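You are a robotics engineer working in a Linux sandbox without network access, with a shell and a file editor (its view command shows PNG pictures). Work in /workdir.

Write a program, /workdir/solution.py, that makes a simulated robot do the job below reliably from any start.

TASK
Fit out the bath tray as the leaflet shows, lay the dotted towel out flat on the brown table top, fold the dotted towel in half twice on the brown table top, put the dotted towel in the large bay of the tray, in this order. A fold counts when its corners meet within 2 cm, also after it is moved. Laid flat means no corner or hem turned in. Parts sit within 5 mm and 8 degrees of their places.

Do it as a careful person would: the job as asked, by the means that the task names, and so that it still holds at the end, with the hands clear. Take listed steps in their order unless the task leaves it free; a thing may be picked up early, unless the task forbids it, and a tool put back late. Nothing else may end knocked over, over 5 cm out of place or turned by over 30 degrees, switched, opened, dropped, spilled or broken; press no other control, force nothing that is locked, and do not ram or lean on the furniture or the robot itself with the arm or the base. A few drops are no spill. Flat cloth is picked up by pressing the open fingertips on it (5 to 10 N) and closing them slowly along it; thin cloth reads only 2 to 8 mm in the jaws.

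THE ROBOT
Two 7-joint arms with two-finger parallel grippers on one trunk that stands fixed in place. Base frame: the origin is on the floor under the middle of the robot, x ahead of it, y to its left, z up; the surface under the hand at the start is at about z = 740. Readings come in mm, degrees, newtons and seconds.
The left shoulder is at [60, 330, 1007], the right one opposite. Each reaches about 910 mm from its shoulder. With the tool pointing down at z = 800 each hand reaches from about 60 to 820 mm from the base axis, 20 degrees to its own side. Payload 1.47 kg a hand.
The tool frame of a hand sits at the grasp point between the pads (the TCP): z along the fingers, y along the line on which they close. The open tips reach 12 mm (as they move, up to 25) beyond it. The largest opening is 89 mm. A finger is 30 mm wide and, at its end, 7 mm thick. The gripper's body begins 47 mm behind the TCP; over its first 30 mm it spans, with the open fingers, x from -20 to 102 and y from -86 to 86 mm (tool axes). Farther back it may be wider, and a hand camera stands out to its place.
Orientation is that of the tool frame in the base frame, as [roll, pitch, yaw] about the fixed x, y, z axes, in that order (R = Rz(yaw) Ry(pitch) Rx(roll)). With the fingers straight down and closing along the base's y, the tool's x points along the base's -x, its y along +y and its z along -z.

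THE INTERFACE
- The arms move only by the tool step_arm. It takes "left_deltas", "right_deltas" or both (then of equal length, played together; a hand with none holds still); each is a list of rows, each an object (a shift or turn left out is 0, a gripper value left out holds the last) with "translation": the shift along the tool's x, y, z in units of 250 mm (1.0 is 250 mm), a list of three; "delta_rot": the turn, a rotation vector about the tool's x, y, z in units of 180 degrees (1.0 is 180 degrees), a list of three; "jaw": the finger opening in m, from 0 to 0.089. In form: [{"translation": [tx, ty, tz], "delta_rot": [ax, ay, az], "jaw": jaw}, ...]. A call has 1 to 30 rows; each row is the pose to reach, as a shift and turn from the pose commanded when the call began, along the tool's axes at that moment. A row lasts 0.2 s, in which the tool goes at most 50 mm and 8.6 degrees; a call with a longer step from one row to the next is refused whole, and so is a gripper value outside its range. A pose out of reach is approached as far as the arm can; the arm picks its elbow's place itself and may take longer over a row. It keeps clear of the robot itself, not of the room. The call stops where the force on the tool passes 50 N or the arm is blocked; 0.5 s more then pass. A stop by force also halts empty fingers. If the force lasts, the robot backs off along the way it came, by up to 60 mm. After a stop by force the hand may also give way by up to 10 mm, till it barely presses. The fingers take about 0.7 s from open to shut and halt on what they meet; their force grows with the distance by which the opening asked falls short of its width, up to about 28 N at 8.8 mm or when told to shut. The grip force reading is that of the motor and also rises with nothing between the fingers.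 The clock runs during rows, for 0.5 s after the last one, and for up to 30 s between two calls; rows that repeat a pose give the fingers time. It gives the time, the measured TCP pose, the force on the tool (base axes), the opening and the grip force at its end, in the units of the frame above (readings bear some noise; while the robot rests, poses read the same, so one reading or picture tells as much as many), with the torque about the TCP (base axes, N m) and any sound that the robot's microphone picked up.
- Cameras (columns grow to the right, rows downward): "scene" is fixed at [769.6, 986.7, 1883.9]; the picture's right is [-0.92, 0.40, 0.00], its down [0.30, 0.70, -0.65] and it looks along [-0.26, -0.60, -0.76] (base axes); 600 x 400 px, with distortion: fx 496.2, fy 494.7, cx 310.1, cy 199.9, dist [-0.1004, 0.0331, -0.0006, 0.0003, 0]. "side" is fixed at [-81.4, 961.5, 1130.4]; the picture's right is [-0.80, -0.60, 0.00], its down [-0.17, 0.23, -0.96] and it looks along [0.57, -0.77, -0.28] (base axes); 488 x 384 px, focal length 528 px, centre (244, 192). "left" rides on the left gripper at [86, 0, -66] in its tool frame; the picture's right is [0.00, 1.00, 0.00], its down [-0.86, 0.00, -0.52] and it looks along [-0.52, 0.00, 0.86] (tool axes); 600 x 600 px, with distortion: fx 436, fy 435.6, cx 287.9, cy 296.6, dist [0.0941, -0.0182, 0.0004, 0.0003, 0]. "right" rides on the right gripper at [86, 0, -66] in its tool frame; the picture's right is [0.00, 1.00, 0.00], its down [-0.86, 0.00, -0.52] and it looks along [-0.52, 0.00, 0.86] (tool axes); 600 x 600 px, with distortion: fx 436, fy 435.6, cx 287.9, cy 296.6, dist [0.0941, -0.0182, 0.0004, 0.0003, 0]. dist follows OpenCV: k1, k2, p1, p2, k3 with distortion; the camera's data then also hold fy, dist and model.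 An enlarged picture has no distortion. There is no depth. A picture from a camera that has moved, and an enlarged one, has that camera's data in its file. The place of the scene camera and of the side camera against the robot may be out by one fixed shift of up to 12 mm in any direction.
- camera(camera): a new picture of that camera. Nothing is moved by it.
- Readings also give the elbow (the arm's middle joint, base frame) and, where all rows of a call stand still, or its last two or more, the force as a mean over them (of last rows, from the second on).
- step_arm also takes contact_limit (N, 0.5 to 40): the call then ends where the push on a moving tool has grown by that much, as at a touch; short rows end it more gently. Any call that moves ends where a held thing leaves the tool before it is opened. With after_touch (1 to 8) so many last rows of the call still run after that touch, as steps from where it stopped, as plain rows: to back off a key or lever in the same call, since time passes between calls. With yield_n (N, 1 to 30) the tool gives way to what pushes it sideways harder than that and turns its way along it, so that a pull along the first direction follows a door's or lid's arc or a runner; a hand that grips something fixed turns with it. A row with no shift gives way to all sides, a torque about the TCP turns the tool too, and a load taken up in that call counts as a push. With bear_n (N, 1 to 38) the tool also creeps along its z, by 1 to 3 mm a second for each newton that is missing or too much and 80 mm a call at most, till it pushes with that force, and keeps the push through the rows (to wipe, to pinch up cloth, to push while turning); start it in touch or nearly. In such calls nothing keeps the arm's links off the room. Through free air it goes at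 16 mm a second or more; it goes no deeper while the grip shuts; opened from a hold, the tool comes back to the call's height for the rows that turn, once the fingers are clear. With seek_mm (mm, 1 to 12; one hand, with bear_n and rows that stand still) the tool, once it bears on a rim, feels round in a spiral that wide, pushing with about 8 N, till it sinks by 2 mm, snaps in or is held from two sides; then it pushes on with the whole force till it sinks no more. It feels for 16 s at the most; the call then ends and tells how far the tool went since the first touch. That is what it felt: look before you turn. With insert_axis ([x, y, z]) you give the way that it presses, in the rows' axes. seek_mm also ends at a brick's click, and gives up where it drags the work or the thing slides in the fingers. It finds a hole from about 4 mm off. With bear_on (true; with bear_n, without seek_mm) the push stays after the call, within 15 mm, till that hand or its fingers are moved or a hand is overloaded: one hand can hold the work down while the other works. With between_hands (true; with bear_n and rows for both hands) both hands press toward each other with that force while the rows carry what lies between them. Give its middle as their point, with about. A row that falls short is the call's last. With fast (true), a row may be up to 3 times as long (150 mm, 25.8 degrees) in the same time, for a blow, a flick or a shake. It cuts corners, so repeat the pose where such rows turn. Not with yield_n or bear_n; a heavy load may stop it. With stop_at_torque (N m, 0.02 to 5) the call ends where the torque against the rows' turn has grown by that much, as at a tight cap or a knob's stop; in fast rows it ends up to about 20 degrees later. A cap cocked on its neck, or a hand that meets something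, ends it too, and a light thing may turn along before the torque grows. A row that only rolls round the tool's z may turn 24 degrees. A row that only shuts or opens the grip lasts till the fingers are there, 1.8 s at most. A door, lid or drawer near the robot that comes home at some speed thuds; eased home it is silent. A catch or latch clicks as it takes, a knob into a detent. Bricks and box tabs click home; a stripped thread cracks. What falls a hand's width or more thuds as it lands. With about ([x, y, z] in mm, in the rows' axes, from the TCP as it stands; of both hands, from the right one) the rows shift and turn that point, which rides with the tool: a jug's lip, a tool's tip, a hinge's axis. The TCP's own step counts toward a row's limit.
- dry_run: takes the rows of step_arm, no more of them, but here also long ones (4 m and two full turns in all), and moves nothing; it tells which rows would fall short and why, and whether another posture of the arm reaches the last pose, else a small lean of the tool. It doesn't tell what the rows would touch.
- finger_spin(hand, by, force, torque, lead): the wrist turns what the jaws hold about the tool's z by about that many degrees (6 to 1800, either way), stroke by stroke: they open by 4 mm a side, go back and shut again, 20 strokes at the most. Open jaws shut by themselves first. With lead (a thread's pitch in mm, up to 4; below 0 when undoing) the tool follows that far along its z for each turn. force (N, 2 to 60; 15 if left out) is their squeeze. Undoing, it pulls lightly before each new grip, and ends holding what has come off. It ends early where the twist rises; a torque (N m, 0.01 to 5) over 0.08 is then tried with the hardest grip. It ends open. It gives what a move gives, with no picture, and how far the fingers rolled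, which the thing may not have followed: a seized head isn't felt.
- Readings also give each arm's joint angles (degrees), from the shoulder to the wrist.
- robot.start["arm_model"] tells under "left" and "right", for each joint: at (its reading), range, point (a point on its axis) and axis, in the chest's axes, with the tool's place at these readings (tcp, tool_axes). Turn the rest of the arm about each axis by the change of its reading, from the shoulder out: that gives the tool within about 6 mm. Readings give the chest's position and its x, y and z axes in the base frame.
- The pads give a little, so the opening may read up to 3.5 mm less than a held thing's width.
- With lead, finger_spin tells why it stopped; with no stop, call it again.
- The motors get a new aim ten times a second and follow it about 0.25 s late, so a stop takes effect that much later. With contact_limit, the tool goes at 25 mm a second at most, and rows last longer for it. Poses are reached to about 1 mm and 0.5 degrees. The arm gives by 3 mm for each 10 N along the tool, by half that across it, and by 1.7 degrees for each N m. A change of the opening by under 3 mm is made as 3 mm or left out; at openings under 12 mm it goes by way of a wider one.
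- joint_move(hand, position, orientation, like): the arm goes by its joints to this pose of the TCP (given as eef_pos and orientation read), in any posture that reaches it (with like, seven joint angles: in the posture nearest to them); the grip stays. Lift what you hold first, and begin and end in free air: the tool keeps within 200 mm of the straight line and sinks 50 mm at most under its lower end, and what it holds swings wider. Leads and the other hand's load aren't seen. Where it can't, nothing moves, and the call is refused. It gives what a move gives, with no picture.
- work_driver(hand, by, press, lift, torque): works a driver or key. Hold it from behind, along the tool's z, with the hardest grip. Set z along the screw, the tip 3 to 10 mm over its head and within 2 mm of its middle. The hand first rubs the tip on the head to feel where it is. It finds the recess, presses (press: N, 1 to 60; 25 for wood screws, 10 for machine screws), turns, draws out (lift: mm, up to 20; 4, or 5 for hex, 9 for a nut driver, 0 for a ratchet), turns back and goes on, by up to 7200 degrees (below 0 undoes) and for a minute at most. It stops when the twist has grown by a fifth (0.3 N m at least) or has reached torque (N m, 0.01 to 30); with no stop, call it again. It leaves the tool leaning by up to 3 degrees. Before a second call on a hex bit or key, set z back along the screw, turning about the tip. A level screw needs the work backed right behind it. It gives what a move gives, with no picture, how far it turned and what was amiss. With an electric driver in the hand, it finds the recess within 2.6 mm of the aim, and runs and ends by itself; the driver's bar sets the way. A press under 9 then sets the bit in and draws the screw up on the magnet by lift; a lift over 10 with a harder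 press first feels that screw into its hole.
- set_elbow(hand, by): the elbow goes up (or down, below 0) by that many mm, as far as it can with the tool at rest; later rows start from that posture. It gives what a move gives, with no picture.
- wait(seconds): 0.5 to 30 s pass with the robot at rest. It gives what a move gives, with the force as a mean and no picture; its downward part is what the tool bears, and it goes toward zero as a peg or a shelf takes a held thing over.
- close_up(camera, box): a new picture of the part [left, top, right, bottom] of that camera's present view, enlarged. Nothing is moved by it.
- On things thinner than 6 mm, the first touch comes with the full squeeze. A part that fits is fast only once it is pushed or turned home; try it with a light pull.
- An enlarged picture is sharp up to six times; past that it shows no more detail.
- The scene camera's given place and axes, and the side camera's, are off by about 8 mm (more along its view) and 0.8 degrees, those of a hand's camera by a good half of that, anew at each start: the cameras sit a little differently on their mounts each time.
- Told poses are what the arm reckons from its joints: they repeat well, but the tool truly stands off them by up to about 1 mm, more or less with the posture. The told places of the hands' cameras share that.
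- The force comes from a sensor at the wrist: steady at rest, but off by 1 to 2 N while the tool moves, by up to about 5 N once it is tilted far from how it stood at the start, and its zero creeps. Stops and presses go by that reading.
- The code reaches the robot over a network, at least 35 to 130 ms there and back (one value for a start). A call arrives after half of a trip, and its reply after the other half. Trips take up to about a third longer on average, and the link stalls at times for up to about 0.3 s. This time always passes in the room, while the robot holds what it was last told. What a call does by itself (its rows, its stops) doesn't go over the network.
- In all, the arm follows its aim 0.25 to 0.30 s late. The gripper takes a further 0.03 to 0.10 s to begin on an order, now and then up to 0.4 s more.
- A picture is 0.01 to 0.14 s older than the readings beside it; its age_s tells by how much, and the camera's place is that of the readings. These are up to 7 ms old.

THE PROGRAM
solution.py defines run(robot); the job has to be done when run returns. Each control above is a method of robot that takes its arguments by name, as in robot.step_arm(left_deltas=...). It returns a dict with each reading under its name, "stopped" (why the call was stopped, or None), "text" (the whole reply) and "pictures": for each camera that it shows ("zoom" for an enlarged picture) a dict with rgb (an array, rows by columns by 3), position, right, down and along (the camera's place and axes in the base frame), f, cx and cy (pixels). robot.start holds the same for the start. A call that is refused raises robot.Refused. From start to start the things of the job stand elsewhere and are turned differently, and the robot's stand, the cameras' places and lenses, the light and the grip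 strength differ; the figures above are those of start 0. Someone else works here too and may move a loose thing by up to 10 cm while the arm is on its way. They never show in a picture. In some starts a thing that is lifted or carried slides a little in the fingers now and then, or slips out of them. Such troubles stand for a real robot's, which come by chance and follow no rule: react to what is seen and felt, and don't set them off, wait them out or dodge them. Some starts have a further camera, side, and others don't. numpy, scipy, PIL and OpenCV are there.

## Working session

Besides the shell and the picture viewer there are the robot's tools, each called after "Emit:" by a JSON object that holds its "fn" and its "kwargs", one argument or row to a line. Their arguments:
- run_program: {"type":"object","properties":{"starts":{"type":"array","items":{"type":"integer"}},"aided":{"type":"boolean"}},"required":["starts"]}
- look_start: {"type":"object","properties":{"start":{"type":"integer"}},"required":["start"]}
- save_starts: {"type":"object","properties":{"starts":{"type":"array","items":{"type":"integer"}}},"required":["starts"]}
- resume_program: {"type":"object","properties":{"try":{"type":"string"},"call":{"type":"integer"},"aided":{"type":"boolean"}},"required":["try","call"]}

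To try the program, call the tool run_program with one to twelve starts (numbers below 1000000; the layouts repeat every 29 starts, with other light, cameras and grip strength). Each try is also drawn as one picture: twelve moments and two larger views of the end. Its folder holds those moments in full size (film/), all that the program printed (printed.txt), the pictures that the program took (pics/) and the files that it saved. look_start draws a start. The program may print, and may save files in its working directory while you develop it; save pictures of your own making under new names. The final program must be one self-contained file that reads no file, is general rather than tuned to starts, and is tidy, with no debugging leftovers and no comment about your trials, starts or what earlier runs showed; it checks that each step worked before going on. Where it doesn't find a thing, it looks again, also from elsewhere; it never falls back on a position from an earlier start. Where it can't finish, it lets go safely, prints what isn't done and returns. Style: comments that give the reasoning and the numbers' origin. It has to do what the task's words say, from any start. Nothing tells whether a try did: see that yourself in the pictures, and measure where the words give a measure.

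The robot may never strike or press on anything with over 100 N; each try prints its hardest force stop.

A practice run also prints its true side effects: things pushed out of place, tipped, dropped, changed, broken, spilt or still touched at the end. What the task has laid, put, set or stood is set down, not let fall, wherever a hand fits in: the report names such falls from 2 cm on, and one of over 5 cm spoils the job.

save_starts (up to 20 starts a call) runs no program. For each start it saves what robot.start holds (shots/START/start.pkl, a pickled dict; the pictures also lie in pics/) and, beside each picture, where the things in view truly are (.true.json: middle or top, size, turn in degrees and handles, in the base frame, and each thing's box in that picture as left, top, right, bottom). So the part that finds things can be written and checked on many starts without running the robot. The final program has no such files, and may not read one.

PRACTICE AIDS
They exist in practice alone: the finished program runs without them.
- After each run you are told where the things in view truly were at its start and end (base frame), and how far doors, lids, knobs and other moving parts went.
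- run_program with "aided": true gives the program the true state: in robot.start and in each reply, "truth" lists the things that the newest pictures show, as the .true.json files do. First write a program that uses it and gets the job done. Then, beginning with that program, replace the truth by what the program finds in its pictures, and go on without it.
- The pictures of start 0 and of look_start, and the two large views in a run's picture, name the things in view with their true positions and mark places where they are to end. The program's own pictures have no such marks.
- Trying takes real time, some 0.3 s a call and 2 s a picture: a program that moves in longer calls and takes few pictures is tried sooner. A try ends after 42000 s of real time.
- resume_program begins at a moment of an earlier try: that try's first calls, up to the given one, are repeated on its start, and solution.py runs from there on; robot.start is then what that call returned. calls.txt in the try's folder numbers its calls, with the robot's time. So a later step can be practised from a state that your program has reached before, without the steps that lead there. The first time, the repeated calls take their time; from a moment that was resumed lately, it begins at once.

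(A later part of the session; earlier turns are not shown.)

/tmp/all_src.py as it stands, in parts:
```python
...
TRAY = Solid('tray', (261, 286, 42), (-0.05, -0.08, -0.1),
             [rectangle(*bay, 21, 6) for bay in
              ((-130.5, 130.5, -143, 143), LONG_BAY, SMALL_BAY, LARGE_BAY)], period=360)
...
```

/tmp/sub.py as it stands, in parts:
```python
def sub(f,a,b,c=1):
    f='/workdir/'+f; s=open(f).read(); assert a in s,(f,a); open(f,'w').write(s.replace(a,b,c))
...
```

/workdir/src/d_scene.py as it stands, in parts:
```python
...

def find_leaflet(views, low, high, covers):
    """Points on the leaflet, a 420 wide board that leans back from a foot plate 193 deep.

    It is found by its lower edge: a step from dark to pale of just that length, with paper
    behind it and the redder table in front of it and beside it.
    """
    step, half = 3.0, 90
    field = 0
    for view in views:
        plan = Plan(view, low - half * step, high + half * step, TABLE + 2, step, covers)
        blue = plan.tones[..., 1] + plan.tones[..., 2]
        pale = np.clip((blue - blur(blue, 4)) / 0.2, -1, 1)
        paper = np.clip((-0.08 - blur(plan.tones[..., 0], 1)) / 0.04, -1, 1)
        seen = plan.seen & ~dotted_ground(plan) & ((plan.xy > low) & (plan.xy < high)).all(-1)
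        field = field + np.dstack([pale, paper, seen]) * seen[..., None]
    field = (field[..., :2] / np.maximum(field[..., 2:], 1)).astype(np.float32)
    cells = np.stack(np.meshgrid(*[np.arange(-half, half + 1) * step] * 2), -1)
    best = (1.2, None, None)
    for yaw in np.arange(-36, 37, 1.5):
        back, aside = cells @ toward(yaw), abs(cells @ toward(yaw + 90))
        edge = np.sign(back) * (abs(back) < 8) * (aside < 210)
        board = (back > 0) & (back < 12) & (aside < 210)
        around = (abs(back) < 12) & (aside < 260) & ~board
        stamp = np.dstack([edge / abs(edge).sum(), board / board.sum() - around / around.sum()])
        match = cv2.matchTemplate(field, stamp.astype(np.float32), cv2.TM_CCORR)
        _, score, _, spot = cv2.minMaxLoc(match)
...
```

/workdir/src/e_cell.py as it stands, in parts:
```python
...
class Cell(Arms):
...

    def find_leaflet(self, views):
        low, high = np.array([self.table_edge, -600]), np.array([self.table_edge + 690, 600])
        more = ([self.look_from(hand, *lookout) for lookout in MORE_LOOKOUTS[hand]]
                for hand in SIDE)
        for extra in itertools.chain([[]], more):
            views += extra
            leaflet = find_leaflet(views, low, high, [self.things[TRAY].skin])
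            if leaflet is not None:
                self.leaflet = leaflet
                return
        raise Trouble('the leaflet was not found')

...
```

```bash
cd /workdir; cat tools/sub.py; python3 - <<'EOF'
exec(open('/workdir/tools/sub.py').read())
sub('src/d_scene.py','def find_leaflet(views, low, high, covers):','def find_leaflet(views, low, high, covers, least):')
sub('src/d_scene.py','    best = (1.2, None, None)','    best = (least, None, None)')
sub('src/e_cell.py','''    def find_leaflet(self, views):
''','''    def find_leaflet(self, views):
        """Its edge scores about 2, but half of that while the cameras still disagree by 20 mm."""
''')
sub('src/e_cell.py','''        for extra in itertools.chain([[]], more):
            views += extra
            leaflet = find_leaflet(views, low, high, [self.things[TRAY].skin])''','''        for extra, least in zip(itertools.chain([[]], more), (1.2, 1.2, 0.6)):
            views += extra
            leaflet = find_leaflet(views, low, high, [self.things[TRAY].skin], least)''')
EOF
cat src/h_towel.py
```

```text
def sub(f,a,b,c=1):
    f='/workdir/'+f; s=open(f).read(); assert a in s,(f,a); open(f,'w').write(s.replace(a,b,c))
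def between(f,a,b,new):
    f='/workdir/'+f; s=open(f).read(); i=s.index(a); j=s.index(b,i+1) if b else len(s); open(f,'w').write(s[:i]+new+s[j:])


# ---------------------------------------------------------------------------------------------
# Handling cloth
# ---------------------------------------------------------------------------------------------

LAYER = 1.9             # the cloth's thickness, as the fingertips feel it
BITE = 36.0             # how far in from a corner the inner finger comes down
SKEWS = (0, 10, -10, 20, -20)
AHEAD, LEFTWARD = np.eye(2)
SHUTTING = np.r_[np.linspace(OPEN, 0, 14), 0, 0]    # openings, one a row, that shut the jaws slowly

# Ways to get a finger under cloth: the hand's lean, by how much a hem overhangs the table, and
# how deep the finger goes. The lesser ones are for a table close to the robot.
SCOOPS = ((45, 38, 41), (35, 30, 30), (25, 23, 20))


def fingertips(pose):
    """The middle of the shut fingers' ends (30 by 14), at the height of their lowest edge."""
    axes = tool_axes(pose)
    return pose[:3] + axes[:, 2] * tip_length(0) - UP * (abs(axes[2, :2]) @ [15, 7])


def tip_pose(hand, point, heading, lean=(0, 0), kept=np.zeros(2)):
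    """The pose with the shut fingertips at this point, turned and leant as the arm needs it.

    Its lean in the direction `kept` is not lessened for that.
    """
    pose = off_the_stops(hand, np.array([*point, heading, *lean], float))
    outward = unit(pose[:2] - shoulder(hand)[:2])
    for _ in range(40):
        pose[:3] += point - fingertips(pose)
        spare = spare_reach(hand, pose)
        if 7 < spare < 500:
            break
        change = outward * np.sign(100 - spare)
        pose[4:] += unit(change - min(change @ kept, 0) * kept)
    return pose


def pad_end(pose, opening, side):
    """The lower edge of the pad that stands to this side."""
    axes = tool_axes(pose)
    return pose[:3] + axes @ [0, np.sign(axes[:2, 1] @ side) * opening / 2, tip_length(opening)]


def with_pad_at(point, attitude, opening, side):
    """The pose with this heading and lean that has that edge at the point."""
    pose = np.array([*point, *attitude], float)
    return shifted(pose, point - pad_end(pose, opening, side))


def arms_meet(poses, margin=0):
    """Seen from above, a wrist has to stay 130 from the other forearm, and the hands 8 apart."""
    wrists = {hand: (pose[:3] - 247 * tool_axes(pose)[:, 2])[:2] for hand, pose in poses.items()}
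    arms = min(norm(np.linspace(wrists[hand], shoulder(hand)[:2]) - wrists[OTHER[hand]]).min()
               for hand in SIDE)
    hands = clearance(poses['left'], 30, np.vstack(hand_parts(poses['right'], 30)), floor=False)
    return min(arms - 130, hands - 8) < margin


def lean_apart(poses, hands):
    """Lean these hands to their own sides, about their fingertips, till the arms are clear."""
    poses = dict(poses)
    for hand in list(hands) * 14:
        pose = poses[hand]
        if -SIDE[hand] * pose[5] > 34 or not arms_meet(poses):
            break
        poses[hand] = tip_pose(hand, fingertips(pose), pose[3], pose[4:] - [0, 3 * SIDE[hand]])
    return poses


def kept_apart(ways):
    """The same ways, with the hands leaning apart wherever two come close."""
    if len(ways) == 1:
        return ways
    stages = [lean_apart(zip(ways, poses), SIDE) for poses in zip(*ways.values())]
    return {hand: [stage[hand] for stage in stages] for hand in ways}


class Pinch:
    """A hand's way to take cloth, with the jaws closing along the tip's inward way.

    The inner finger comes down `bite` in from the edge and stays, while the outer one sweeps
    the edge up to it. `facing` is the side to which the hand's camera looks.
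    """

    lean = 0

    def __init__(self, hand, tip, facing, layers=1):
        self.hand, self.tip, self.facing, self.layers = hand, tip, facing, layers
        self.bite = BITE + 8 * (layers - 1)     # the outer layers have farther to go round
        self.opening, self.jaws = self.bite + 10, self.bite * tip.inward
        shut, wide = at_height([tip.bite(self.bite), tip.bite(self.bite / 2 - 5)], TABLE)
        heading = in_range(hand, [*wide, angle_of(tip.inward) + 90 * facing, 0, 0])[3]
        self.hover = tip_pose(hand, wide + 140 * UP, heading)
        self.inward, lean = toward(self.hover[3] - 90 * facing), 0
        for point, opening in ((shut, 0), (wide, self.opening)):
            straddle = self.straddle(layers * LAYER - 1, opening)
            lean = tip_pose(hand, point, heading, lean + straddle, self.inward)[4:] - straddle
        self.pose = tip_pose(hand, wide, heading, lean, self.inward)
        self.strain = norm(self.pose[4:])
        # Lifting straight up would drag the towel along.
        self.lifted = tip_pose(hand, shut + [*12 * self.inward, 24], heading)
        # On which side of the jaws, along the tool's x, a true corner's long hem comes out.
        self.long_side = 0 if tip.hems is None else -np.sign(toward(self.pose[3]) @ tip.hems[0])

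    def straddle(self, step, opening):
        """The lean that has the outer finger on the table and the inner one a step higher."""
        return np.degrees(step / (max(opening, 0.3 * self.opening) + 7)) * self.inward


class Scoop:
    """A hand's way to take cloth by its faces, where it hangs over the table's edge.

    The hand leans inward. Its lower finger goes down past the hem, in under it and up, and
    stays there while the upper one shuts. Unlike a pinch, this puts no lasting bend in the cloth
    and cannot miss a layer. The grip is a tip on a hem, with its place given from the corner.
    """

    long_side = 0

    def __init__(self, hand, corner, grip, facing, layers, edge, lean, depth):
        self.hand, self.corner, self.facing, self.lean = hand, corner, facing, lean
        self.rest = grip, facing, layers, edge, lean, depth
        self.tip, inward = grip.moved(corner.place), grip.inward
        tip, sideways = self.tip, grip.is_sideways
        # The pad, 30 wide, keeps 5 from the table. Its face must not push the hem away, and a
        # side hem droops by 17 across it.
        room = min(edge - 5 - 15 * abs(inward[1]) - tip.place[0], 6 + 8 * layers)
        under = min(np.inf if sideways else room / inward[0],
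                    (depth - 17 * sideways) * np.tan(np.radians(lean)) - 3)
        self.bite = under + 3.5
        # Where the jaws leave the cloth, from the corner; shutting on a hem draws it in a little.
        self.jaws = grip.bite(self.bite + 4 * layers * (abs(inward).max() > 0.9))
        heading = in_range(hand, [*tip.place, TABLE, angle_of(inward) + 90 * facing, 0, 0])[3]
        marks = [(-8, 70, OPEN), (-8, -0.4 * depth, OPEN), (under, -depth, OPEN), (under, 0, OPEN)]
        marks += [(self.bite, 5, opening) for opening in (OPEN, *SHUTTING[:-1])]
        poses = [with_pad_at(at_height(tip.bite(along), TABLE + height), [heading, *lean * inward],
                             opening, -inward) for along, height, opening in marks]
        self.way, self.shutting, self.pose = poses[:5], poses[4:], poses[-1]
        # From there a side hem is neither behind a finger nor out of the picture.
        self.hover = shifted(poses[0], sideways * np.array([55, -45, 0]))

    def at(self, corner):
        return Scoop(self.hand, corner, *self.rest)


class ClothHands:
    """Looks at the towel, takes it, carries it and lets go of it."""

    def __init__(self, cell):
        self.cell = cell
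        self.centre = None      # about where the towel is
        self.holds = {}         # by hand: the pinch with which it has the towel

    # Looking -----------------------------------------------------------------------------------

    def find(self):
        cell = self.cell
        for lookouts in (LOOKOUTS, MORE_LOOKOUTS):
            if len(cell.heap) == 0:
                cell.note_heap([view for hand in SIDE for view in cell.scan(hand, lookouts)])
        if len(cell.heap) == 0:
            raise Trouble('the towel was not found')
        self.centre, cell.heap = np.median(cell.heap, 0)[:2], np.empty((0, 3))

    def overview(self, height=520, top=TABLE + LAYER):
        """See the whole towel from above, with a hand that holds nothing."""
        cell = self.cell
        if self.centre is None:
            self.find()
        far_right = self.centre[1] < max(-180, cell.things[TRAY].centre[1] + 143)
        hand = 'right' if 'left' in self.holds or far_right and not self.holds else 'left'
        if OTHER[hand] not in self.holds:
            cell.park(OTHER[hand])
        for _ in range(3):
            # Aimed short of the middle, as the fingers fill the picture's lowest third.
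            point = at_height(self.centre - 0.22 * height * AHEAD, TABLE)
            view = cell.look_at(hand, point, height, 180, 10)
            cloth = Cloth(view, self.centre, 330, top + 1, cell.hand_parts(OTHER[hand]))
            if cloth.area < 5000:
                self.centre = None
                raise Trouble('the towel is no longer where it was')
            last, self.centre = self.centre, cloth.box().mean(0)
            if self.holds or not cloth.cut.any() or norm(self.centre - last) < 15:
                break
        return cloth

    def look_closely(self, grasp):
        """Go over the place with open jaws and look again."""
        cell, hand = self.cell, grasp.hand
        self.make_room(hand, grasp.pose, grasp.hover)
        cell.travel(hand, grasp.hover, OPEN)
        return Cloth(cell.look(hand), grasp.tip.bite(20), 110, covers=cell.hand_parts(OTHER[hand]))

    def aim(self, pinch, leeway):
        """The pinch as a close look has it; a single corner or a side hem is measured anew."""
        hand, tip, cloth = pinch.hand, pinch.tip, self.look_closely(pinch)
        if pinch.layers > 1 and tip.is_sideways:
            nearest = max(tip.place[0] - 55, self.cell.table_edge + 25)
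            return self.fitting(hand, cloth.onto_side(tip, nearest), pinch.facing, 2)
        for seen in cloth.tips() if pinch.layers == 1 and tip.free else ():
            shift = norm(seen.place - tip.place)
            if shift < leeway and seen.inward @ tip.inward > 0.6:
                aimed = Pinch(hand, seen, pinch.facing)
                better = seen.hems is not None or tip.hems is None or shift > 10
                return aimed if better and self.can_pinch(aimed) else pinch
        if not cloth.is_at(tip.bite(pinch.bite)):
            raise Trouble('the towel has moved')
        return pinch

    # Taking and letting go ---------------------------------------------------------------------

    def is_clear(self, hand, way, opening):
        points = self.cell.obstacles()
        return (all(reachable(hand, pose) for pose in way)
                and all(clearance(pose, opening, points) > 2 for pose in way[::-1]))

    def first_clear(self, plans, opening=10):
        for ways in map(kept_apart, plans):
            if all(self.is_clear(hand, way, opening) for hand, way in ways.items()):
                return ways
        raise Trouble('there is no room to lay the towel')

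    def can_pinch(self, pinch, margin=0):
        """Leant by more than 10 degrees, a pad's far end stands 5 mm off the cloth."""
        opening = pinch.opening + 2 * (pinch.layers - 1 + margin)
        return (pinch.strain + margin < 10.5 and pinch.pose[0] > self.cell.table_edge
                and self.is_clear(pinch.hand, [pinch.hover, pinch.pose], opening))

    def fitting(self, hand, tip, facing, layers, margin=0):
        """The pinch at this tip, a little askew if there is no room for it otherwise."""
        tips = [Tip(tip.place, toward(angle_of(tip.inward) + skew)) for skew in SKEWS]
        pinches = [Pinch(hand, each, facing, layers) for each in tips]
        return next((pinch for pinch in pinches if self.can_pinch(pinch, margin)), pinches[0])

    def make_room(self, hand, *way):
        """Get the other hand out of the way of these poses: it parks, or leans if it has cloth."""
        cell, other = self.cell, OTHER[hand]
        for pose in way:
            poses = {hand: pose, other: cell.pose(other)}
            if other in self.holds and arms_meet(poses):
                leant = lean_apart(poses, [other])[other]
                cell.move(self.first_clear({other: [shifted(leant, rise * UP)]}
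                                           for rise in (0, 20, 40)))
            elif other not in self.holds and arms_meet(poses, 35):
                cell.park(other)

    def touch(self, hand, pose, opening, height):
        """Feel down toward a pose from that far above; gives it as it is at the first touch."""
        cell = self.cell
        cell.move({hand: shifted(pose, height * UP)}, opening=opening)
        cell.glide({hand: shifted(pose, -5 * UP)}, step=4, contact_limit=3)
        return lifted_to(pose, cell.place(hand)[2] + 0.3 * max(cell.force(hand)[2], 0))

    def close_on(self, pinch):
        """Press the open fingertips down, shut them slowly and lift what they have."""
        cell, hand, widest = self.cell, pinch.hand, pinch.opening
        self.make_room(hand, pinch.pose, pinch.lifted)
        pose = self.touch(hand, pinch.pose, widest, 20 if pinch.tip.score > 0.6 else 45)
        anchor = pad_end(pose, widest, pinch.inward)
        gap = np.clip(pad_end(pose, widest, -pinch.inward)[2] - TABLE - 1, 0, 9) * pinch.tip.free

        def standing(opening):
            leant = pose + [0, 0, 0, 0, *pinch.straddle(gap, opening)]
            return shifted(leant, anchor - pad_end(leant, opening, pinch.inward))

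        if gap > LAYER:
            anchor = pad_end(self.touch(hand, standing(widest), widest, 6), widest, pinch.inward)
        openings = np.r_[widest, np.linspace(widest, 0, int(widest / 6) + 2), 0, 0]
        # Arm and pads give 0.45 mm a newton, so 3.5 mm past the first touch press with 8 N. The
        # fingers are a row late, and a row that moved them alone would wait for them.
        path = [shifted(standing(opening), (0.4 * (row % 2) - 3.7) * UP)
                for row, opening in enumerate([widest, *openings[:-1]])]
        cell.play({hand: path}, openings)
        cell.glide({hand: pinch.lifted}, step=15)
        if self.has_cloth(hand):
            self.holds[hand] = pinch

    def has_cloth(self, hand):
        return 0.7 < self.cell.opening(hand) < 22

    def take(self, *pinches):
        """Pinch with one hand after the other; one that misses looks and tries again."""
        if not all(map(self.can_pinch, pinches)):
            raise Trouble('the hands cannot take the towel where it lies')
        for pinch in pinches:
            for leeway in (25, 50, 50):
                if pinch.hand not in self.holds:
                    self.close_on(self.aim(pinch, leeway))
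            if pinch.hand not in self.holds:
                raise Trouble(f'the {pinch.hand} hand does not get hold of the towel')

    def grasp_for(self, hand, corner, grip, facing, layers=1):
        """The best scoop that has room once the corner is slid out, else a pinch where it lies."""
        edge, points = self.cell.table_edge, np.vstack([self.cell.obstacles(), PLATE])
        for lean, overhang, depth in SCOOPS:
            # Staggered layers need a deeper bite, but from 30 on a hem may droop straight down.
            # A finger that comes from the side needs 25 of room.
            overhang = 28 if grip.is_sideways else min(overhang, 21 + 3 * layers)
            scoop = Scoop(hand, corner.moved([edge - overhang - corner.place[0], 0]), grip, facing,
                          layers, edge, lean, depth)
            if scoop.bite > 9 and all(
                    reachable(hand, pose) and clearance(pose, OPEN, points, floor=False) > 2
                    for pose in (scoop.hover, *scoop.way)):
                return scoop
        return self.fitting(hand, grip.moved(corner.place), facing, layers)

    def take_by_faces(self, corners, grasps, top=TABLE + LAYER):
        """Slide these corners out to where their scoops want them and take them; pinch the rest."""
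        cell, edge = self.cell, self.cell.table_edge
        presses, shifts, scoops = {}, {}, {}
        for corner, grasp in zip(corners, grasps):
            if grasp.lean:
                # The fingers press 17 from the table's edge at the least; the cloth lags by 3.
                # Slid by one end, a strip turns, and its corner goes a tenth farther than they do.
                shift = (grasp.corner.place - corner.place) * (1 - 0.1 * grasp.tip.is_sideways)
                press = edge + 17 - min(shift[0], 0), grasp.tip.bite(40)[1] - shift[1]
                presses[grasp.hand] = Tip(np.array(press), grasp.tip.inward)
                shifts[grasp.hand], scoops[grasp.hand] = [shift + 3 * unit(shift)], grasp
        if scoops:
            if norm(list(shifts.values())).max() > 8:
                self.slide(presses, shifts, top, 0)
            for hand, scoop in scoops.items():
                scoops[hand] = scoop.at(self.look_closely(scoop).onto_side(scoop.corner, edge + 5))
            cell.move({hand: scoop.way for hand, scoop in scoops.items()}, step=14)
            cell.play({hand: each.shutting for hand, each in scoops.items()}, SHUTTING)
            self.holds.update(scoops)
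            if not all(map(self.has_cloth, scoops)):
                raise Trouble('the towel was not caught at the edge of the table')
        self.take(*(grasp for grasp in grasps if not grasp.lean))

    def carry(self, ways, step=30):
        self.cell.move(ways, step=step)
        if not all(map(self.has_cloth, self.holds)):
            raise Trouble('the towel slipped out')

    def let_go(self, hand, outward):
        """Open, and lay the end that stood in the jaws over outward, as the cloth keeps a bend.

        The inner finger stays at first, then swings round the bend so as not to drag, and pats
        the end down.
        """
        cell, pose = self.cell, self.cell.pose(hand)
        root = at_height(fingertips(pose), TABLE)
        openings = np.array([10, 20, 30, 30])
        marks = [(0, 7), *zip(openings / 2, [8] * 4), (15, 18), (29, 18), (37, 10), (39, 0)]
        points = [root + [*out * outward, rise] for out, rise in marks]
        # Close to the leaflet the hand leans away from it, and at worst leaves the swing out.
        ways = ([tip_pose(hand, point, pose[3], (lean, 0)) for point in points[:count]]
                for count in (9, 6) for lean in (0, 10, 20, 30))
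        way = next((way for way in ways if self.is_clear(hand, way, 30)), [pose] * 5)
        self.make_room(hand, way[0])
        if norm(pose - way[0]) > 4:
            cell.glide({hand: way[0]})
        cell.play({hand: way[1:5]}, openings)
        self.holds.pop(hand, None)
        if way[6:]:
            cell.glide({hand: way[5:]}, step=6, contact_limit=5)
        cell.move({hand: [backed_off(cell.pose(hand), 40), backed_off(way[3], 100)]})

    def withdraw(self, outwards):
        """Open, and draw these hands' outer fingers out level from under the cloth."""
        cell, anchors = self.cell, {}
        for hand, outward in outwards.items():
            anchors[hand] = pad_end(cell.pose(hand), 0, outward)
            self.holds.pop(hand, None)

        def path(hand, marks):
            return [with_pad_at(anchors[hand] + [*out * outwards[hand], 0], cell.pose(hand)[3:],
                                opening, outwards[hand]) for opening, out in marks]

        # The poses allow for the fingers being a row late.
        marks = ((0, 0), (12, 0), (12, 0), (24, 0), (24, 0), (24, 0), (24, 0),
                 (24, 8), (34, 16), (44, 24), (44, 32), (44, 32))
        openings = [opening for opening, _ in (*marks[1:], marks[-1])]
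        cell.play({hand: path(hand, marks) for hand in outwards}, openings)
        cell.glide({hand: [tip_pose(hand, anchors[hand] + [*30 * outward, rise], cell.pose(hand)[3],
                                    cell.pose(hand)[4:]) for rise in (30, 110)]
                    for hand, outward in outwards.items()}, step=25)

    # Smoothing ---------------------------------------------------------------------------------

    def iron(self, edges, top=TABLE + LAYER, depth=55):
        """Flatten what is curled or turned over at these hands' edges, whose top is that high.

        It is a pinch played backward: the inner finger holds the cloth down `depth` in, while
        the outer one skims outward, rising a little to lift a hook over, and pats the very edge.
        """
        cell = self.cell
        ahead = np.r_[depth - 20, depth - 20, np.linspace(depth - 20, 2, int(depth / 8)), 2, 2, 2]
        openings = depth - 7 - ahead        # the finger's end is 7 thick
        heights = np.interp(ahead, (2, 11, 23, 40), (2, 5, 3.5, 3))
        heights[-2:] = -4

        def way(hand, edge, facing, tilt):
            pin = at_height(edge.bite(depth), top - 2.5)
            heading = in_range(hand, [*pin, angle_of(edge.inward) + 90 * facing, 0, 0])[3]
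            upright = tip_pose(hand, at_height(edge.bite(depth / 2), top), heading,
                               tilt * toward(heading))
            poses = []
            for opening, height in zip(np.r_[openings[0], openings[:-1]], np.r_[3, heights[:-1]]):
                lean = min((height + 1) / (opening + 7), 0.14)
                pose = upright.copy()
                pose[4:] -= (np.degrees(lean) + upright[4:] @ edge.inward) * edge.inward
                lift = 7 * max(lean, 0) + 15 * abs(tool_axes(pose)[2, 0])
                poses.append(shifted(pose, pin + lift * UP - pad_end(pose, opening, edge.inward)))
            return [shifted(poses[0], 7 * UP), *poses, shifted(poses[-1], 15 * UP)]

        ways = {}
        for skew, (hand, edge) in itertools.product(SKEWS, edges.items()):
            if hand in ways:
                continue
            edge = Tip(edge.place, toward(angle_of(edge.inward) + skew))
            options = [way(hand, edge, facing, tilt) for tilt in (0, 8, -8) for facing in (1, -1)]
            heading = cell.pose(hand)[3]
            for each in sorted(options, key=lambda way: 20 * norm(way[-1][4:])
                               + abs(way[0][3] - heading)):
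                if self.is_clear(hand, [each[0], each[-2]], depth - 9):
                    ways.setdefault(hand, each)
        together = len(ways) == 2 and not arms_meet({hand: way[0] for hand, way in ways.items()})
        for group in [ways] if together else [{hand: ways[hand]} for hand in ways]:
            for hand, poses in group.items():
                self.make_room(hand, poses[0])
                cell.travel(hand, shifted(poses[0], 45 * UP), openings[0])
            cell.move({hand: poses[0] for hand, poses in group.items()}, step=25)
            cell.play(group, np.r_[openings[0], openings, openings[-1]])
            cell.move({hand: shifted(poses[-1], 80 * UP) for hand, poses in group.items()})

    def point_at(self, hand, corner, top, depth):
        """Bring the shut fingers over the cloth inside a corner; gives the pose that is on it."""
        cell, point = self.cell, at_height(corner.bite(depth), top)
        for spin, lean in itertools.product((90, 135, 45, 0), (0, 12, 24)):
            headings = [in_range(hand, [*point, heading, 0, 0])[3]
                        for heading in angle_of(corner.inward) + spin + np.array([0, 180])]
            for heading in sorted(headings, key=lambda heading: abs(heading - cell.pose(hand)[3])):
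                pose = tip_pose(hand, point, heading, -lean * corner.inward)
                if self.is_clear(hand, [pose], 25):
                    self.make_room(hand, pose, shifted(pose, 100 * UP))
                    cell.travel(hand, shifted(pose, 60 * UP), 0)
                    return pose
        raise Trouble(f'the {hand} hand cannot get at a corner')

    def slide(self, corners, shifts, top=TABLE + LAYER, depth=34):
        """Press these hands' fingertips on inside corners, and take the cloth through shifts."""
        cell, ways = self.cell, {}
        for hand, corner in corners.items():
            pose = self.touch(hand, self.point_at(hand, corner, top - 2, depth), 0, 18)
            marks = np.repeat([(0, 0), *shifts[hand]], 2, 0)    # 2 mm past the touch are 4 N
            ways[hand] = [shifted(pose, [*shift, -2]) for shift in marks]
            ways[hand].append(shifted(ways[hand][-1], 16 * UP))
        cell.move(ways, step=9)
        cell.move({hand: shifted(way[-1], 75 * UP) for hand, way in ways.items()})
```

```bash
cd /workdir; cat src/g_cloth.py; cat tools/f2b.py; cat tools/stag.py
```

```text
# ---------------------------------------------------------------------------------------------
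# Reading the towel
#
# Its dots stand in 30 rows parallel to the short hems, 13.7 apart both ways, every other row set
# off by half. Places on the cloth are (along the long hem, along the short hem) from a corner.
# A fold cuts through dots and a hem never does, which tells a corner from a mere point.
# ---------------------------------------------------------------------------------------------

LONG, SHORT = 410.0, 320.0
HALF_PITCH = 6.83
GLARE = 1.5             # by how much the white cloth's outline seems to lie outside its hem


class CornerPattern:
    """The dots round a corner; the row along its short hem is a full one or an offset one."""

    def __init__(self, offset):
        steps = grid(range(-3, 10, 2), range(10))
        steps = steps[((steps[:, 0] // 2 + steps[:, 1] + offset) % 2 == 1) & (steps.sum(1) < 11)]
        dots = HALF_PITCH * steps[np.argsort(steps.max(1) + steps.sum(1) / 2)]
        self.dots = dots[dots.min(1) > 0]
        self.left_out = dots[(dots[:, 0] > 0) & (dots[:, 1] == 0)][:2]  # the hem would cut them
        self.beyond = dots[(dots[:, 0] < 0) & (dots[:, 1] > 0)][:5]

    def carry(self, found, places):
        """Where places on the cloth lie, going by the nearest of the dots found so far."""
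        known = np.c_[self.dots[:found.shape[1]], np.ones(found.shape[1])]
        shares = []
        for place in places:
            weights = np.exp(-norm(known[:, :2] - place) / 9)
            shares.append([*place, 1] @ np.linalg.pinv(known * weights[:, None]) * weights)
        return np.array(shares) @ found

    def hems(self, found):
        """What a millimetre along either hem comes to on the table."""
        known = self.dots[:found.shape[1]]
        return np.linalg.pinv(known - known.mean(0)) @ found


class Tip:
    """A place to take the towel by. A true corner has `hems`: its long and its short one's way."""

    def __init__(self, place, inward, hems=None, score=1.0, free=1.0):
        self.place, self.inward, self.hems = place, unit(inward), hems
        self.score = score      # how surely it is a corner
        self.free = free        # the share of bare table round it
        self.missing = 0.0      # by how much the cloth falls short of it
        self.is_sideways = abs(self.inward[1]) > 0.9

    def bite(self, depth):
        return self.place + depth * self.inward

    def moved(self, shift):
        return Tip(self.place + shift, self.inward)


class Cloth:
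    """The towel as one view shows it."""

    def __init__(self, view, centre, radius, z=TABLE + 3, covers=()):
        self.plan = plan = Plan(view, centre[:2] - radius, centre[:2] + radius, z, 0.6, covers)
        dots = dots_of(plan).astype(np.uint8)
        self.dots = plan.low + cv2.connectedComponentsWithStats(dots)[3][1:] * plan.step
        near = plan.seen & (cv2.distanceTransform(1 - dots, cv2.DIST_L2, 3) * plan.step < 13)
        red, blue = np.moveaxis(plan.tones[..., :2] + plan.tones[..., 2:], -1, 0)
        brightest = cv2.dilate(blur(blue, 1), disc(6 / plan.step))
        # The tray's floor can be as bright as the cloth, but is as warm in colour as the table;
        # white comes out about 0.4 cooler, and the dots more still.
        cool = near * blur(blue - red, 1)
        self.white = (cool > 0.18) & (blue > np.maximum(brightest - 0.5, 0.3))
        self.mask = self.white | (cool > 0.45)
        solid = cv2.morphologyEx(self.mask.astype(np.uint8), cv2.MORPH_CLOSE, disc(3))
        contours, _ = cv2.findContours(cv2.morphologyEx(solid, cv2.MORPH_OPEN, disc(3)),
                                       cv2.RETR_EXTERNAL, cv2.CHAIN_APPROX_NONE)
        contour = max(contours, key=cv2.contourArea, default=np.zeros((1, 1, 2), np.int32))
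        self.area = cv2.contourArea(contour) * plan.step ** 2
        self.outline = plan.low + contour[:, 0] * plan.step
        inner_sight = cv2.erode(plan.seen.astype(np.uint8), disc(5), borderValue=0)
        self.cut = self.share(inner_sight, self.outline[None])[0] < 0.5

    def share(self, mask, points):
        return sample(mask.astype(np.float32), (points - self.plan.low) / self.plan.step)

    def match(self, pattern):
        """Try every three neighbouring dots as the first three of a corner.

        The pattern has to go on from them inward, and to end at both hems with a white margin.
        """
        tree = cKDTree(self.dots)
        near = tree.query(self.dots, 7)[1]
        found = np.vstack([self.dots[near[:, [0, *pair]]]
                           for pair in itertools.permutations(range(1, 7), 2)])
        fit, weights = 0, 1 / pattern.dots[3:].sum(1)
        for place, weight in zip(pattern.dots[3:], weights / weights.sum()):
            guess = pattern.carry(found, [place])
            miss, index = tree.query(guess)
            found = np.hstack([found, np.where(miss[..., None] < 4.5, self.dots[index], guess)])
            fit = fit + weight * np.clip(1.4 - miss[:, 0] / 4, 0, 1)

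        def beside_hems(mask, inset, line):
            return np.minimum(*[self.share(mask, pattern.carry(found, places)).mean(1)
                                for places in (grid([inset], line), grid(line, [inset]))])

        margin = beside_hems(self.white, 2.0, np.arange(3, 46, 2))
        free = beside_hems(self.plan.seen & ~self.mask, -5, np.arange(0, 30, 2))
        left_out = self.share(self.white, pattern.carry(found, pattern.left_out + [0, 2])).mean(1)
        goes_on = (tree.query(pattern.carry(found, pattern.beyond))[0] < 3).mean(1)
        hems = pattern.hems(found[:, :7])
        most, least = np.linalg.svd(hems, compute_uv=False).T
        regular = np.clip(2 * least - 0.6, 0, 1) * np.clip(4.6 - 3 * most, 0, 1)
        scores = fit * regular * margin * (0.5 + 0.5 * left_out) * np.minimum(1.2 - goes_on, 1)
        places = pattern.carry(found, [(0, 0)])[:, 0]
        return [Tip(places[k], hems[k].sum(0), unit(hems[k]), scores[k], free[k])
                for k in np.flatnonzero(scores > 0.62)]

    def corners(self):
        """The true corners that lie open, on the table or on other cloth; the surest first."""
        corners = []
        if len(self.dots) > 12:
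            matches = self.match(CornerPattern(0)) + self.match(CornerPattern(1))
            for corner in sorted(matches, key=lambda corner: -corner.score - corner.free):
                if all(norm(corner.place - other.place) > 20 for other in corners):
                    corners.append(corner)
        return corners

    def tips(self):
        """Corners that can be taken alone, then the outline's other sharp points."""
        tips = [corner for corner in self.corners() if corner.free > 0.8]
        arms = unit([np.roll(self.outline, way * 42, 0) - self.outline for way in (1, -1)])
        inward = unit(arms.sum(0))
        convex = self.share(self.mask, (self.outline + 8 * inward)[None])[0] > 0.5
        whole = ~(self.cut | np.roll(self.cut, 20) | np.roll(self.cut, -20))
        sharpness = np.where(convex & whole, (arms[0] * arms[1]).sum(1), -1)
        for k in np.argsort(-sharpness)[:np.sum(sharpness > -0.75)]:
            if all(norm(self.outline[k] - other.place) > 30 for other in tips):
                tips.append(Tip(self.outline[k], inward[k], score=0.2 + 0.2 * sharpness[k]))
        return tips

    def box(self):
        """The least rectangle round it: its near right, near left, far right, far left corner."""
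        points = cv2.boxPoints(cv2.minAreaRect(self.outline.astype(np.float32))).astype(float)
        return points[(points @ grid((-1, 1), (-1, 1)).T).argmax(0)]

    def frame(self):
        """The same four as the hems give them, whatever has become of the corners themselves.

        Each is where the two sides' lines cross, fitted over 90 mm beside what is missing.
        """
        box, frame = self.box(), []
        for k, corner in enumerate(box):
            axes = unit(box[[k ^ 1, k ^ 2]] - corner)
            local, fits = (self.outline - corner) @ axes.T, []
            start = np.clip(1.5 * norm(local).min() + 8, 30, 90)
            for along, across in (local.T, local.T[::-1]):
                side = (abs(along - start - 45) < 45) & (across < 0.5 * along + 10)
                enough = side.sum() > 30
                fits.append(np.polyfit(along[side], across[side], 1) if enough else (0, 30))
            (slope_a, offset_a), (slope_b, offset_b) = fits
            crossing = np.linalg.solve([[-slope_a, 1], [1, -slope_b]], [offset_a, offset_b])
            frame.append(Tip(corner + (crossing + GLARE) @ axes, axes.sum(0)))
            frame[k].missing = norm(self.outline - frame[k].place).min()
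        return frame

    def stray(self, corner):
        """How far the outline's corner is from where it was; nothing if it is out of sight.

        Its very tip may stand up and so seem displaced, so the hems next to it have the last word.
        """
        axes = toward(angle_of(corner.inward) + np.array([-45, 45]))
        local = (self.outline[~self.cut] - corner.place) @ axes.T
        local = local[norm(local) < 100]
        point = min(local, key=sum, default=np.full(2, 99))
        if norm(point) > 58:
            return np.zeros(2)
        beside = local - point
        sides = (abs(beside[:, ::-1] - 26) < 14) & (abs(beside) < 10)
        return (point + [np.median(across[side]) if side.sum() > 12 else 0
                         for across, side in zip(beside.T, sides.T)]) @ axes

    def onto_side(self, tip, nearest):
        """The tip, moved along y onto the side hem if that shows for 60 mm from x = nearest on."""
        points = self.outline[~self.cut]
        beside = (abs(points - [nearest + 30, tip.place[1]]) < (30, 40)).all(1)
        ahead, aside = (points[beside] - tip.place).T
        if len(ahead) < 40 or np.ptp(ahead) < 25:
            return tip
        slope = np.clip(np.polyfit(ahead, aside, 1)[0], -0.15, 0.15)
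        return tip.moved([0, np.median(aside - slope * ahead) + GLARE * np.sign(tip.inward[1])])

    def is_at(self, place):
        points = place + grid((-8, 0, 8), (-8, 0, 8))
        return self.share(self.mask | ~self.plan.seen, points[None]).mean() > 0.3

    def top_corner(self, corner):
        """Where the top layer's own corner lies by this one of the frame; unseen, well inside."""
        places = [each.place for each in self.corners()] + [corner.bite(25)]
        return min(places, key=lambda place: norm(place - corner.place))


def sides(frame):
    """The lengths of a frame's right, left, near and far side."""
    places = np.array([corner.place for corner in frame])
    return norm(places[[0, 1, 0, 2]] - places[[2, 3, 1, 3]])


def misfit(frame, depth, width):
    """By how much its worst side is off that depth (along x) and width."""
    return abs(sides(frame) - np.repeat((depth, width), 2)).max()
#!/usr/bin/env python3
"""fold 2 per run: layers (top FR, NR, NL) relative to the bottom corner FL, table axes"""
import sys,re,ast,glob,numpy as np
def C(l):
    m=re.search(r'(\[\[-?\d+,-?\d+,\d+\],.*?\]\])',l); return np.array(ast.literal_eval(m.group(1))) if m else None
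f=lambda v:'('+','.join(f'{x:.0f}' for x in v)+')'
for g in sys.argv[1:]:
  for d in sorted(glob.glob(f'/workdir/runs/{g}')):
    st=None
    for l in open(d+'/log.txt'):
        s=l.split('] ',1)[-1].strip()
        if s.startswith('TOP'): 
            c=C(s)
            if c is not None: flat=c
            if st=='end' and c is not None:
                print(d[-12:].replace('_start',':'),out,'END',*[f(c[k]-c[F[1]]) for k in (F[0],N[0],N[1])],re.search(r'sides (\S+)',s).group(1),'botmoved',f((c[F[1]]-bot)[:2])); st=None
        elif re.match(r'> fold( |$)',s):
            o=np.argsort(flat[:,0]); N=sorted(o[:2],key=lambda k:flat[k,1]); F=sorted(o[2:],key=lambda k:flat[k,1]); st=None
        elif s.startswith('> fold_again'): st='f'; out=''; w=None
        elif st and s.startswith('> take ') and not out: out+=f'w{w} '
        elif st and s.startswith('. step_ r16'): w=re.search(r' w([\d.]+)',s).group(1)
        elif st and s.startswith('PEEK held'): c=C(s); out+='FR-NR'+f(c[F[0]]-c[N[0]])
        elif st and s.startswith('stray'):
            m=np.array(ast.literal_eval(re.search(r'mate (\S+)',s).group(1))); c=C(s); bot=c[F[1]]; out+=' st'+f(ast.literal_eval(s.split()[1]))+' FL-seen'+f(bot[:2]-m)
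        elif st and s.startswith('PEEK laid'): c=C(s); laid=' laid '+f(c[F[0]]-c[F[1]])+f(c[N[0]]-c[F[1]])
        elif st and s.startswith('> iron') and out: out+=laid; st='end'
        elif s.startswith('Trying'): st=None
#!/usr/bin/env python3
"""stag.py glob...  corner stack in packet coordinates (u: spine->hem, v: crease->hem), bottom first"""
import sys,re,glob,numpy as np
np.set_printoptions(linewidth=200)
for g in sys.argv[1:]:
  for d in sorted(glob.glob('/workdir/runs/'+g)):
    step=None; order=None; out=[]; lines=open(d+'/log.txt').read().split('\n'); w=''
    for i,l in enumerate(lines):
        m=re.match(r'\[(\d+) .*?\] > (stow|inspect|fold_again|fold|unfold|spread|smooth)\b',l)
        if m: step=m[2]
        if step=='stow' and '> take ' in l+' ' and l.rstrip().endswith('take'):
            w=re.search(r' w([\d.]+)',lines[i-1]); w=w[1] if w else ''
        if '] TOP ' in l and step in('stow','inspect'):
            m=re.search(r'area \S+ (\[\[.*?\]\]) open.*frame (\[\[.*?\]\]) sides',l)
            if not m: continue
            c=np.array(eval(m[1]),float); fr=np.array(eval(m[2]),float)
            if np.linalg.norm(c[:,None]-c,axis=-1).max()>70: out.append(f'   {step} mess w{w}'); order=None; continue
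            k=np.linalg.norm(fr-c[:,:2].mean(0),axis=1).argmin(); e=[fr[k]-fr[k^1],fr[k]-fr[k^2]]; e.sort(key=lambda v:-np.linalg.norm(v)); e=np.array([v/np.linalg.norm(v) for v in e])
            if order is None:
                order=np.argsort(c[:,2],kind='stable')
            cc=c[order]; rel=np.c_[(cc[:,:2]-cc[0,:2])@e.T,cc[:,2]-cc[:,2].min()]
            out.append(f"   {l.split(' ')[0][1:]:>4} {step:7s} "+' '.join(f'c{o}({a:3.0f},{b:3.0f},^{z:2.0f})' for o,(a,b,z) in zip(order,rel))+f' gap {np.linalg.norm(c[:,None]-c,axis=-1).max():.0f}'+(f' w{w}' if step=='inspect' else ''))
            if step=='inspect': order=None
    if out: print(d.split('/')[-1]); print('\n'.join(out))
```

```bash
cd /workdir; python3 tools/f2b.py '047_*' '048_*' '055_*'; python3 tools/stag.py '048_*' '055_*'
```

```text
047:270 w2.4 FR-NR(-7,2,-3) st(6,-24) FL-seen(0,-25) laid (10,9,31)(17,9,31) END (1,11,15) (5,19,15) (0,14,9) [165,153,200,204] botmoved (1,2)
047:271 w1.9 FR-NR(-28,-5,0) st(-8,-18) FL-seen(0,-2) laid (10,-15,34)(41,-17,26) END (-1,-33,27) (39,-20,20) (3,-19,10) [165,159,212,206] botmoved (2,2)
047:272 w1.6 FR-NR(-14,-12,14) st(-14,-26) FL-seen(-3,-7) laid (27,-2,36)(123,-83,-3) END (9,-4,14) (124,-90,-3) (4,1,1) [163,157,202,204] botmoved (1,1)
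047:288 w1.7 FR-NR(7,-30,-3) st(21,-0) FL-seen(0,-4) laid (73,-166,18)(-1,-32,16) END (73,-155,14) (6,-18,17) (6,-5,8) [160,156,204,196] botmoved (1,3)
048:296 w2.3 FR-NR(-3,3,-4) st(-2,-14) FL-seen(1,-4) laid (5,-9,38)(7,-8,38) END (2,-5,9) (10,7,4) (-1,2,2) [161,155,202,204] botmoved (0,0)
048:297 w2.5 FR-NR(-5,8,-9) st(6,-14) FL-seen(4,-5) laid (5,-16,28)(10,-10,34) END (0,-11,9) (4,6,9) (-4,0,4) [161,157,205,203] botmoved (1,0)
048:298 w2.4 FR-NR(9,3,-3) st(8,-16) FL-seen(-2,-5) laid (21,-10,36)(12,-8,36) END (10,0,8) (2,6,4) (0,1,2) [157,157,207,201] botmoved (0,0)
048:302 w2.3 FR-NR(1,2,-2) st(1,-13) FL-seen(5,-1) laid (12,-14,36)(11,-14,35) END (5,-5,19) (3,3,10) (-4,-3,1) [159,160,206,201] botmoved (0,1)
048:304 w2.6 FR-NR(-3,3,-4) st(-3,-15) FL-seen(-1,-8) laid (4,-7,35)(6,-5,36) END (-5,-5,13) (-3,7,7) (1,3,1) [160,166,206,201] botmoved (-1,0)
048:305 wNone  laid (4,-7,35)(6,-5,36) END (-12,-409,1) (306,-415,13) (314,-23,0) [322,319,410,405] botmoved (55,364)
048:307 wNone  laid (4,-7,35)(6,-5,36) END (14,-384,18) (-288,-430,2) (-311,-22,3) [320,320,413,402] botmoved (398,264)
048:310 w2.5 FR-NR(-1,1,-2) st(30,8) FL-seen(7,-8) laid (-2,-15,27)(0,-15,26) END (-10,-15,15) (-9,-12,7) (-5,0,5) [172,162,201,144] botmoved (-2,1)
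048:316 w2.4 FR-NR(-1,0,-2) st(3,-17) FL-seen(0,-5) laid (4,-10,36)(6,-9,35) END (-2,25,1) (-5,14,0) (-4,2,1) [162,158,209,211] botmoved (-6,7)
048:316 w2.4 FR-NR(3,2,-3) st(11,-17) FL-seen(1,-4) laid (15,-10,36)(12,-10,36) END (14,-2,20) (9,11,7) (-1,0,7) [158,163,214,200] botmoved (1,1)
048:320 w2.3 FR-NR(-5,3,-5) st(3,-19) FL-seen(6,-5) laid (-2,-14,32)(4,-11,34) END (-9,-14,16) (4,3,7) (-5,1,1) [161,161,204,203] botmoved (2,0)
055:322 w2.0 FR-NR(32,-10,-13) st(7,-7) FL-seen(1,-15) laid (134,-127,16)(-6,-1,32) END (135,-120,12) (-14,2,9) (-3,6,1) [160,167,220,203] botmoved (-2,0)
055:323 w2.3 FR-NR(7,1,-3) st(15,-13) FL-seen(6,-5) laid (24,-6,36)(12,-4,36) END (17,8,19) (18,15,3) (0,-2,5) [161,161,209,202] botmoved (0,1)
055:324 w2.3 FR-NR(-3,1,-2) st(4,-13) FL-seen(-0,-5) laid (-4,-12,32)(-1,-11,32) END (-13,-9,10) (-7,2,2) (-3,4,1) [157,170,203,203] botmoved (1,0)
055:325 w2.0 FR-NR(30,-16,-11) st(22,-12) FL-seen(-2,-15) laid (58,-77,4)(2,-2,31) END (65,-57,4) (5,23,0) (3,8,6) [160,159,209,197] botmoved (-6,2)
055:326 w2.0 FR-NR(23,-12,-13) st(21,-20) FL-seen(-0,-10) laid (13,-77,7)(2,-2,36) END (15,-71,5) (-6,8,3) (-4,4,1) [160,158,210,198] botmoved (0,1)
055:327 w2.0 FR-NR(14,-7,-2) st(1,-9) FL-seen(-1,-8) laid (29,-4,36)(11,-6,32) END (12,6,10) (5,6,10) (0,2,2) [157,156,205,204] botmoved (-2,2)
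055:330 w1.6 FR-NR(27,-14,-25) st(15,-20) FL-seen(-1,-13) laid (18,-76,6)(-1,3,38) END (3,-49,11) (-10,17,7) (-2,4,1) [164,163,216,196] botmoved (1,0)
055:330 w2.9 FR-NR(-3,-2,2) st(9,-22) FL-seen(5,-8) laid (-9,-5,21)(-5,-8,17) END (-15,-8,3) (-8,-4,1) (-3,-1,2) [158,170,200,204] botmoved (-4,4)
055:334 w2.3 FR-NR(-1,-4,3) st(-13,-20) FL-seen(-1,-8) laid (2,-1,41)(3,-6,35) END (-14,3,1) (-11,3,0) (17,5,1) [164,177,205,207] botmoved (0,1)
055:335 w2.4 FR-NR(3,-2,1) st(-12,-12) FL-seen(-3,-6) laid (17,-3,36)(14,-6,32) END (12,30,7) (-2,8,1) (2,4,2) [160,165,219,187] botmoved (-5,2)
055:335 w2.4 FR-NR(-6,4,-4) st(5,-14) FL-seen(-1,-8) laid (16,-3,35)(22,-1,35) END (11,6,9) (19,19,-1) (-1,4,2) [160,160,214,199] botmoved (-1,1)
048_start296
    384 stow    c0(  0,  0,^ 0) c1(  2,  1,^ 2) c2(  7,-10,^ 4) c3( -5, -2,^ 9) gap 15
    393 stow    c0(  0,  0,^ 0) c1(  2,  1,^ 2) c2(  7, -7,^ 3) c3( -4, -2,^ 7) gap 13
    412 inspect c0(  0,  0,^ 0) c1(  8, -6,^ 1) c2( 10,-12,^ 2) c3(  2,-14,^13) gap 19 w7.2
048_start297
    403 stow    c0(  0,  0,^ 0) c1(  0,  4,^ 4) c2(  6, -4,^ 9) c3(-11, -0,^ 9) gap 17
    413 stow    c0(  0,  0,^ 0) c1( -2,  4,^ 2) c2(  6, -5,^ 7) c3(-11, -1,^ 8) gap 17
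    432 inspect c0(  0,  0,^ 0) c1(  8, -9,^ 2) c2( 12, -9,^ 8) c3( -2,-13,^12) gap 18 w4.7
048_start298
    369 stow    c3(  0,  0,^ 0) c2(  1, -0,^ 2) c1(  6, -2,^ 4) c0( -1,-10,^ 8) gap 13
    378 stow    c3(  0,  0,^ 0) c2(  1,  0,^ 1) c1(  7, -2,^ 3) c0( -0,-10,^ 7) gap 12
    397 inspect c3(  0,  0,^ 0) c2(  5, -4,^ 3) c1( 10, -4,^ 4) c0(  5, -9,^ 8) gap 13 w4.8
048_start302
    318 stow    c0(  0,  0,^ 0) c1( -3,  4,^ 1) c2(  3, -3,^10) c3( -5, -5,^19) gap 20
    327 stow    c0(  0,  0,^ 0) c1( -3,  3,^ 1) c2(  3, -3,^11) c3( -5, -7,^20) gap 22
    346 inspect c0(  0,  0,^ 0) c1(  5, -7,^ 0) c2(  9,-10,^ 7) c3(  2,-18,^19) gap 26 w5.1
048_start304
    370 stow    c2(  0,  0,^ 0) c3(  3, -1,^ 1) c0(  7,  3,^ 7) c1( -5,  5,^13) gap 16
    379 stow    c2(  0,  0,^ 0) c3(  3, -1,^ 1) c0(  8,  3,^ 7) c1( -4,  6,^13) gap 16
   inspect mess w10.2
048_start310
    856 stow    c3(  0,  0,^ 0) c2( -0,  5,^ 5) c1(-12,  9,^ 7) c0(-15, 10,^15) gap 23
048_start316
    343 stow    c0(  0,  0,^ 0) c2( 15,  3,^ 0) c1(  2,  4,^ 1) c3( 25, -1,^ 1) gap 25
    353 stow    c0(  0,  0,^ 0) c2( 14,  4,^ 0) c1(  2,  4,^ 1) c3( 25, -1,^ 1) gap 25
   inspect mess w10.4
    731 stow    c0(  0,  0,^ 0) c1(  0,  1,^ 7) c2( 11, -8,^ 7) c3( -2,-14,^20) gap 24
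    740 stow    c0(  0,  0,^ 0) c1(  0,  1,^ 7) c2( 11, -8,^ 6) c3( -3,-14,^20) gap 24
048_start320
    340 stow    c0(  0,  0,^ 0) c1(  1,  5,^ 1) c2(  3, -4,^ 7) c3(-14,  9,^16) gap 23
    349 stow    c0(  0,  0,^ 0) c1(  2,  5,^ 1) c2(  4, -3,^ 5) c3(-12,  7,^15) gap 21
   inspect mess w9.6
055_start322
   stow mess w
   stow mess w
   stow mess w
    395 inspect c0(  0,  0,^ 0) c1( 10, -9,^ 5) c2( 12, -5,^14) c3(-28, -9,^19) gap 41 w3.3
055_start323
    349 stow    c2(  0,  0,^ 0) c0( 15,-17,^ 3) c3( -2, -0,^ 5) c1(  8,-16,^19) gap 27
    358 stow    c2(  0,  0,^ 0) c0( 16,-14,^ 4) c3( -3,  1,^ 5) c1(  7,-13,^17) gap 25
    377 inspect c2(  0,  0,^ 0) c0( 14,  0,^ 4) c3( -1, -0,^ 3) c1(  5, -4,^20) gap 21 w4.9
055_start324
    324 stow    c0(  0,  0,^ 0) c1(  4,  3,^ 1) c2(  3,  7,^ 2) c3( -8, 13,^10) gap 19
    333 stow    c0(  0,  0,^ 0) c1(  3,  4,^ 1) c2(  2,  7,^ 2) c3( -7, 13,^11) gap 19
    352 inspect c0(  0,  0,^ 0) c1( 10, -6,^ 0) c2( 10, -3,^ 1) c3(  3, -4,^11) gap 13 w5.3
055_start325
   stow mess w
   stow mess w
   stow mess w
   inspect mess w3.6
055_start326
   stow mess w
   stow mess w
    358 inspect c0(  0,  0,^ 0) c1(  9, -3,^ 0) c2( 13,  1,^ 1) c3(  2, -9,^ 6) gap 16 w7.5
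055_start327
    389 stow    c3(  0,  0,^ 0) c2(  2, -0,^ 2) c0(  5,-13,^10) c1(  5, -6,^10) gap 17
    399 stow    c3(  0,  0,^ 0) c2(  2, -1,^ 2) c0(  4,-13,^10) c1(  5, -5,^10) gap 17
    418 inspect c3(  0,  0,^ 0) c2(  1,  3,^ 1) c0( -1, -1,^10) c1(  3,  0,^10) gap 10 w4.4
055_start330
    367 stow    c2(  0,  0,^ 0) c3(  4,  2,^ 1) c0( 18,  9,^ 7) c1(-49,  1,^11) gap 67
    376 stow    c2(  0,  0,^ 0) c3(  4,  1,^ 0) c0( 17,  9,^ 6) c1(-48, -1,^12) gap 65
   inspect mess w7.9
    642 stow    c1(  0,  0,^ 0) c3( -3,  8,^ 1) c0( -1,  3,^ 2) c2( -6, 15,^ 3) gap 17
    651 stow    c1(  0,  0,^ 0) c3( -4,  7,^ 0) c0( -1,  3,^ 2) c2( -6, 14,^ 2) gap 16
    672 stow    c1(  0,  0,^ 0) c3( -4,  7,^ 0) c0( -1,  2,^ 1) c2( -8, 14,^ 2) gap 16
    691 inspect c1(  0,  0,^ 0) c3(  1,  3,^ 2) c0(  3, -1,^ 2) c2( -0,  8,^ 7) gap 11 w4.3
055_start334
    335 stow    c0(  0,  0,^ 0) c2( -4,-11,^ 0) c1(  0,  3,^ 1) c3( -1,-28,^ 1) gap 31
    345 stow    c0(  0,  0,^ 0) c2( -5,-11,^ 0) c1( -1,  3,^ 1) c3( -2,-28,^ 0) gap 31
    364 inspect c0(  0,  0,^ 2) c2( -9,  8,^ 0) c1( -1,  2,^ 4) c3(  0,-18,^ 0) gap 28 w3.9
055_start335
    402 stow    c1(  0,  0,^ 0) c3(  8,  2,^ 1) c0(  4, -2,^ 2) c2( 27,-10,^ 7) gap 33
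    413 stow    c1(  0,  0,^ 0) c3(  8,  3,^ 1) c0(  4, -2,^ 2) c2( 26, -9,^ 6) gap 31
   inspect mess w3.2
    640 stow    c2(  0,  0,^ 0) c0(-18, 17,^ 1) c1(-14, 18,^ 3) c3(-13,  7,^10) gap 27
    652 stow    c2(  0,  0,^ 0) c0(-17, 12,^ 1) c1(-13, 15,^ 4) c3(-11,  4,^ 9) gap 23
    673 inspect c2(  0,  0,^ 0) c0(-18,  7,^ 1) c1(-13, 12,^ 3) c3(-12,  6,^12) gap 20 w5.2
```

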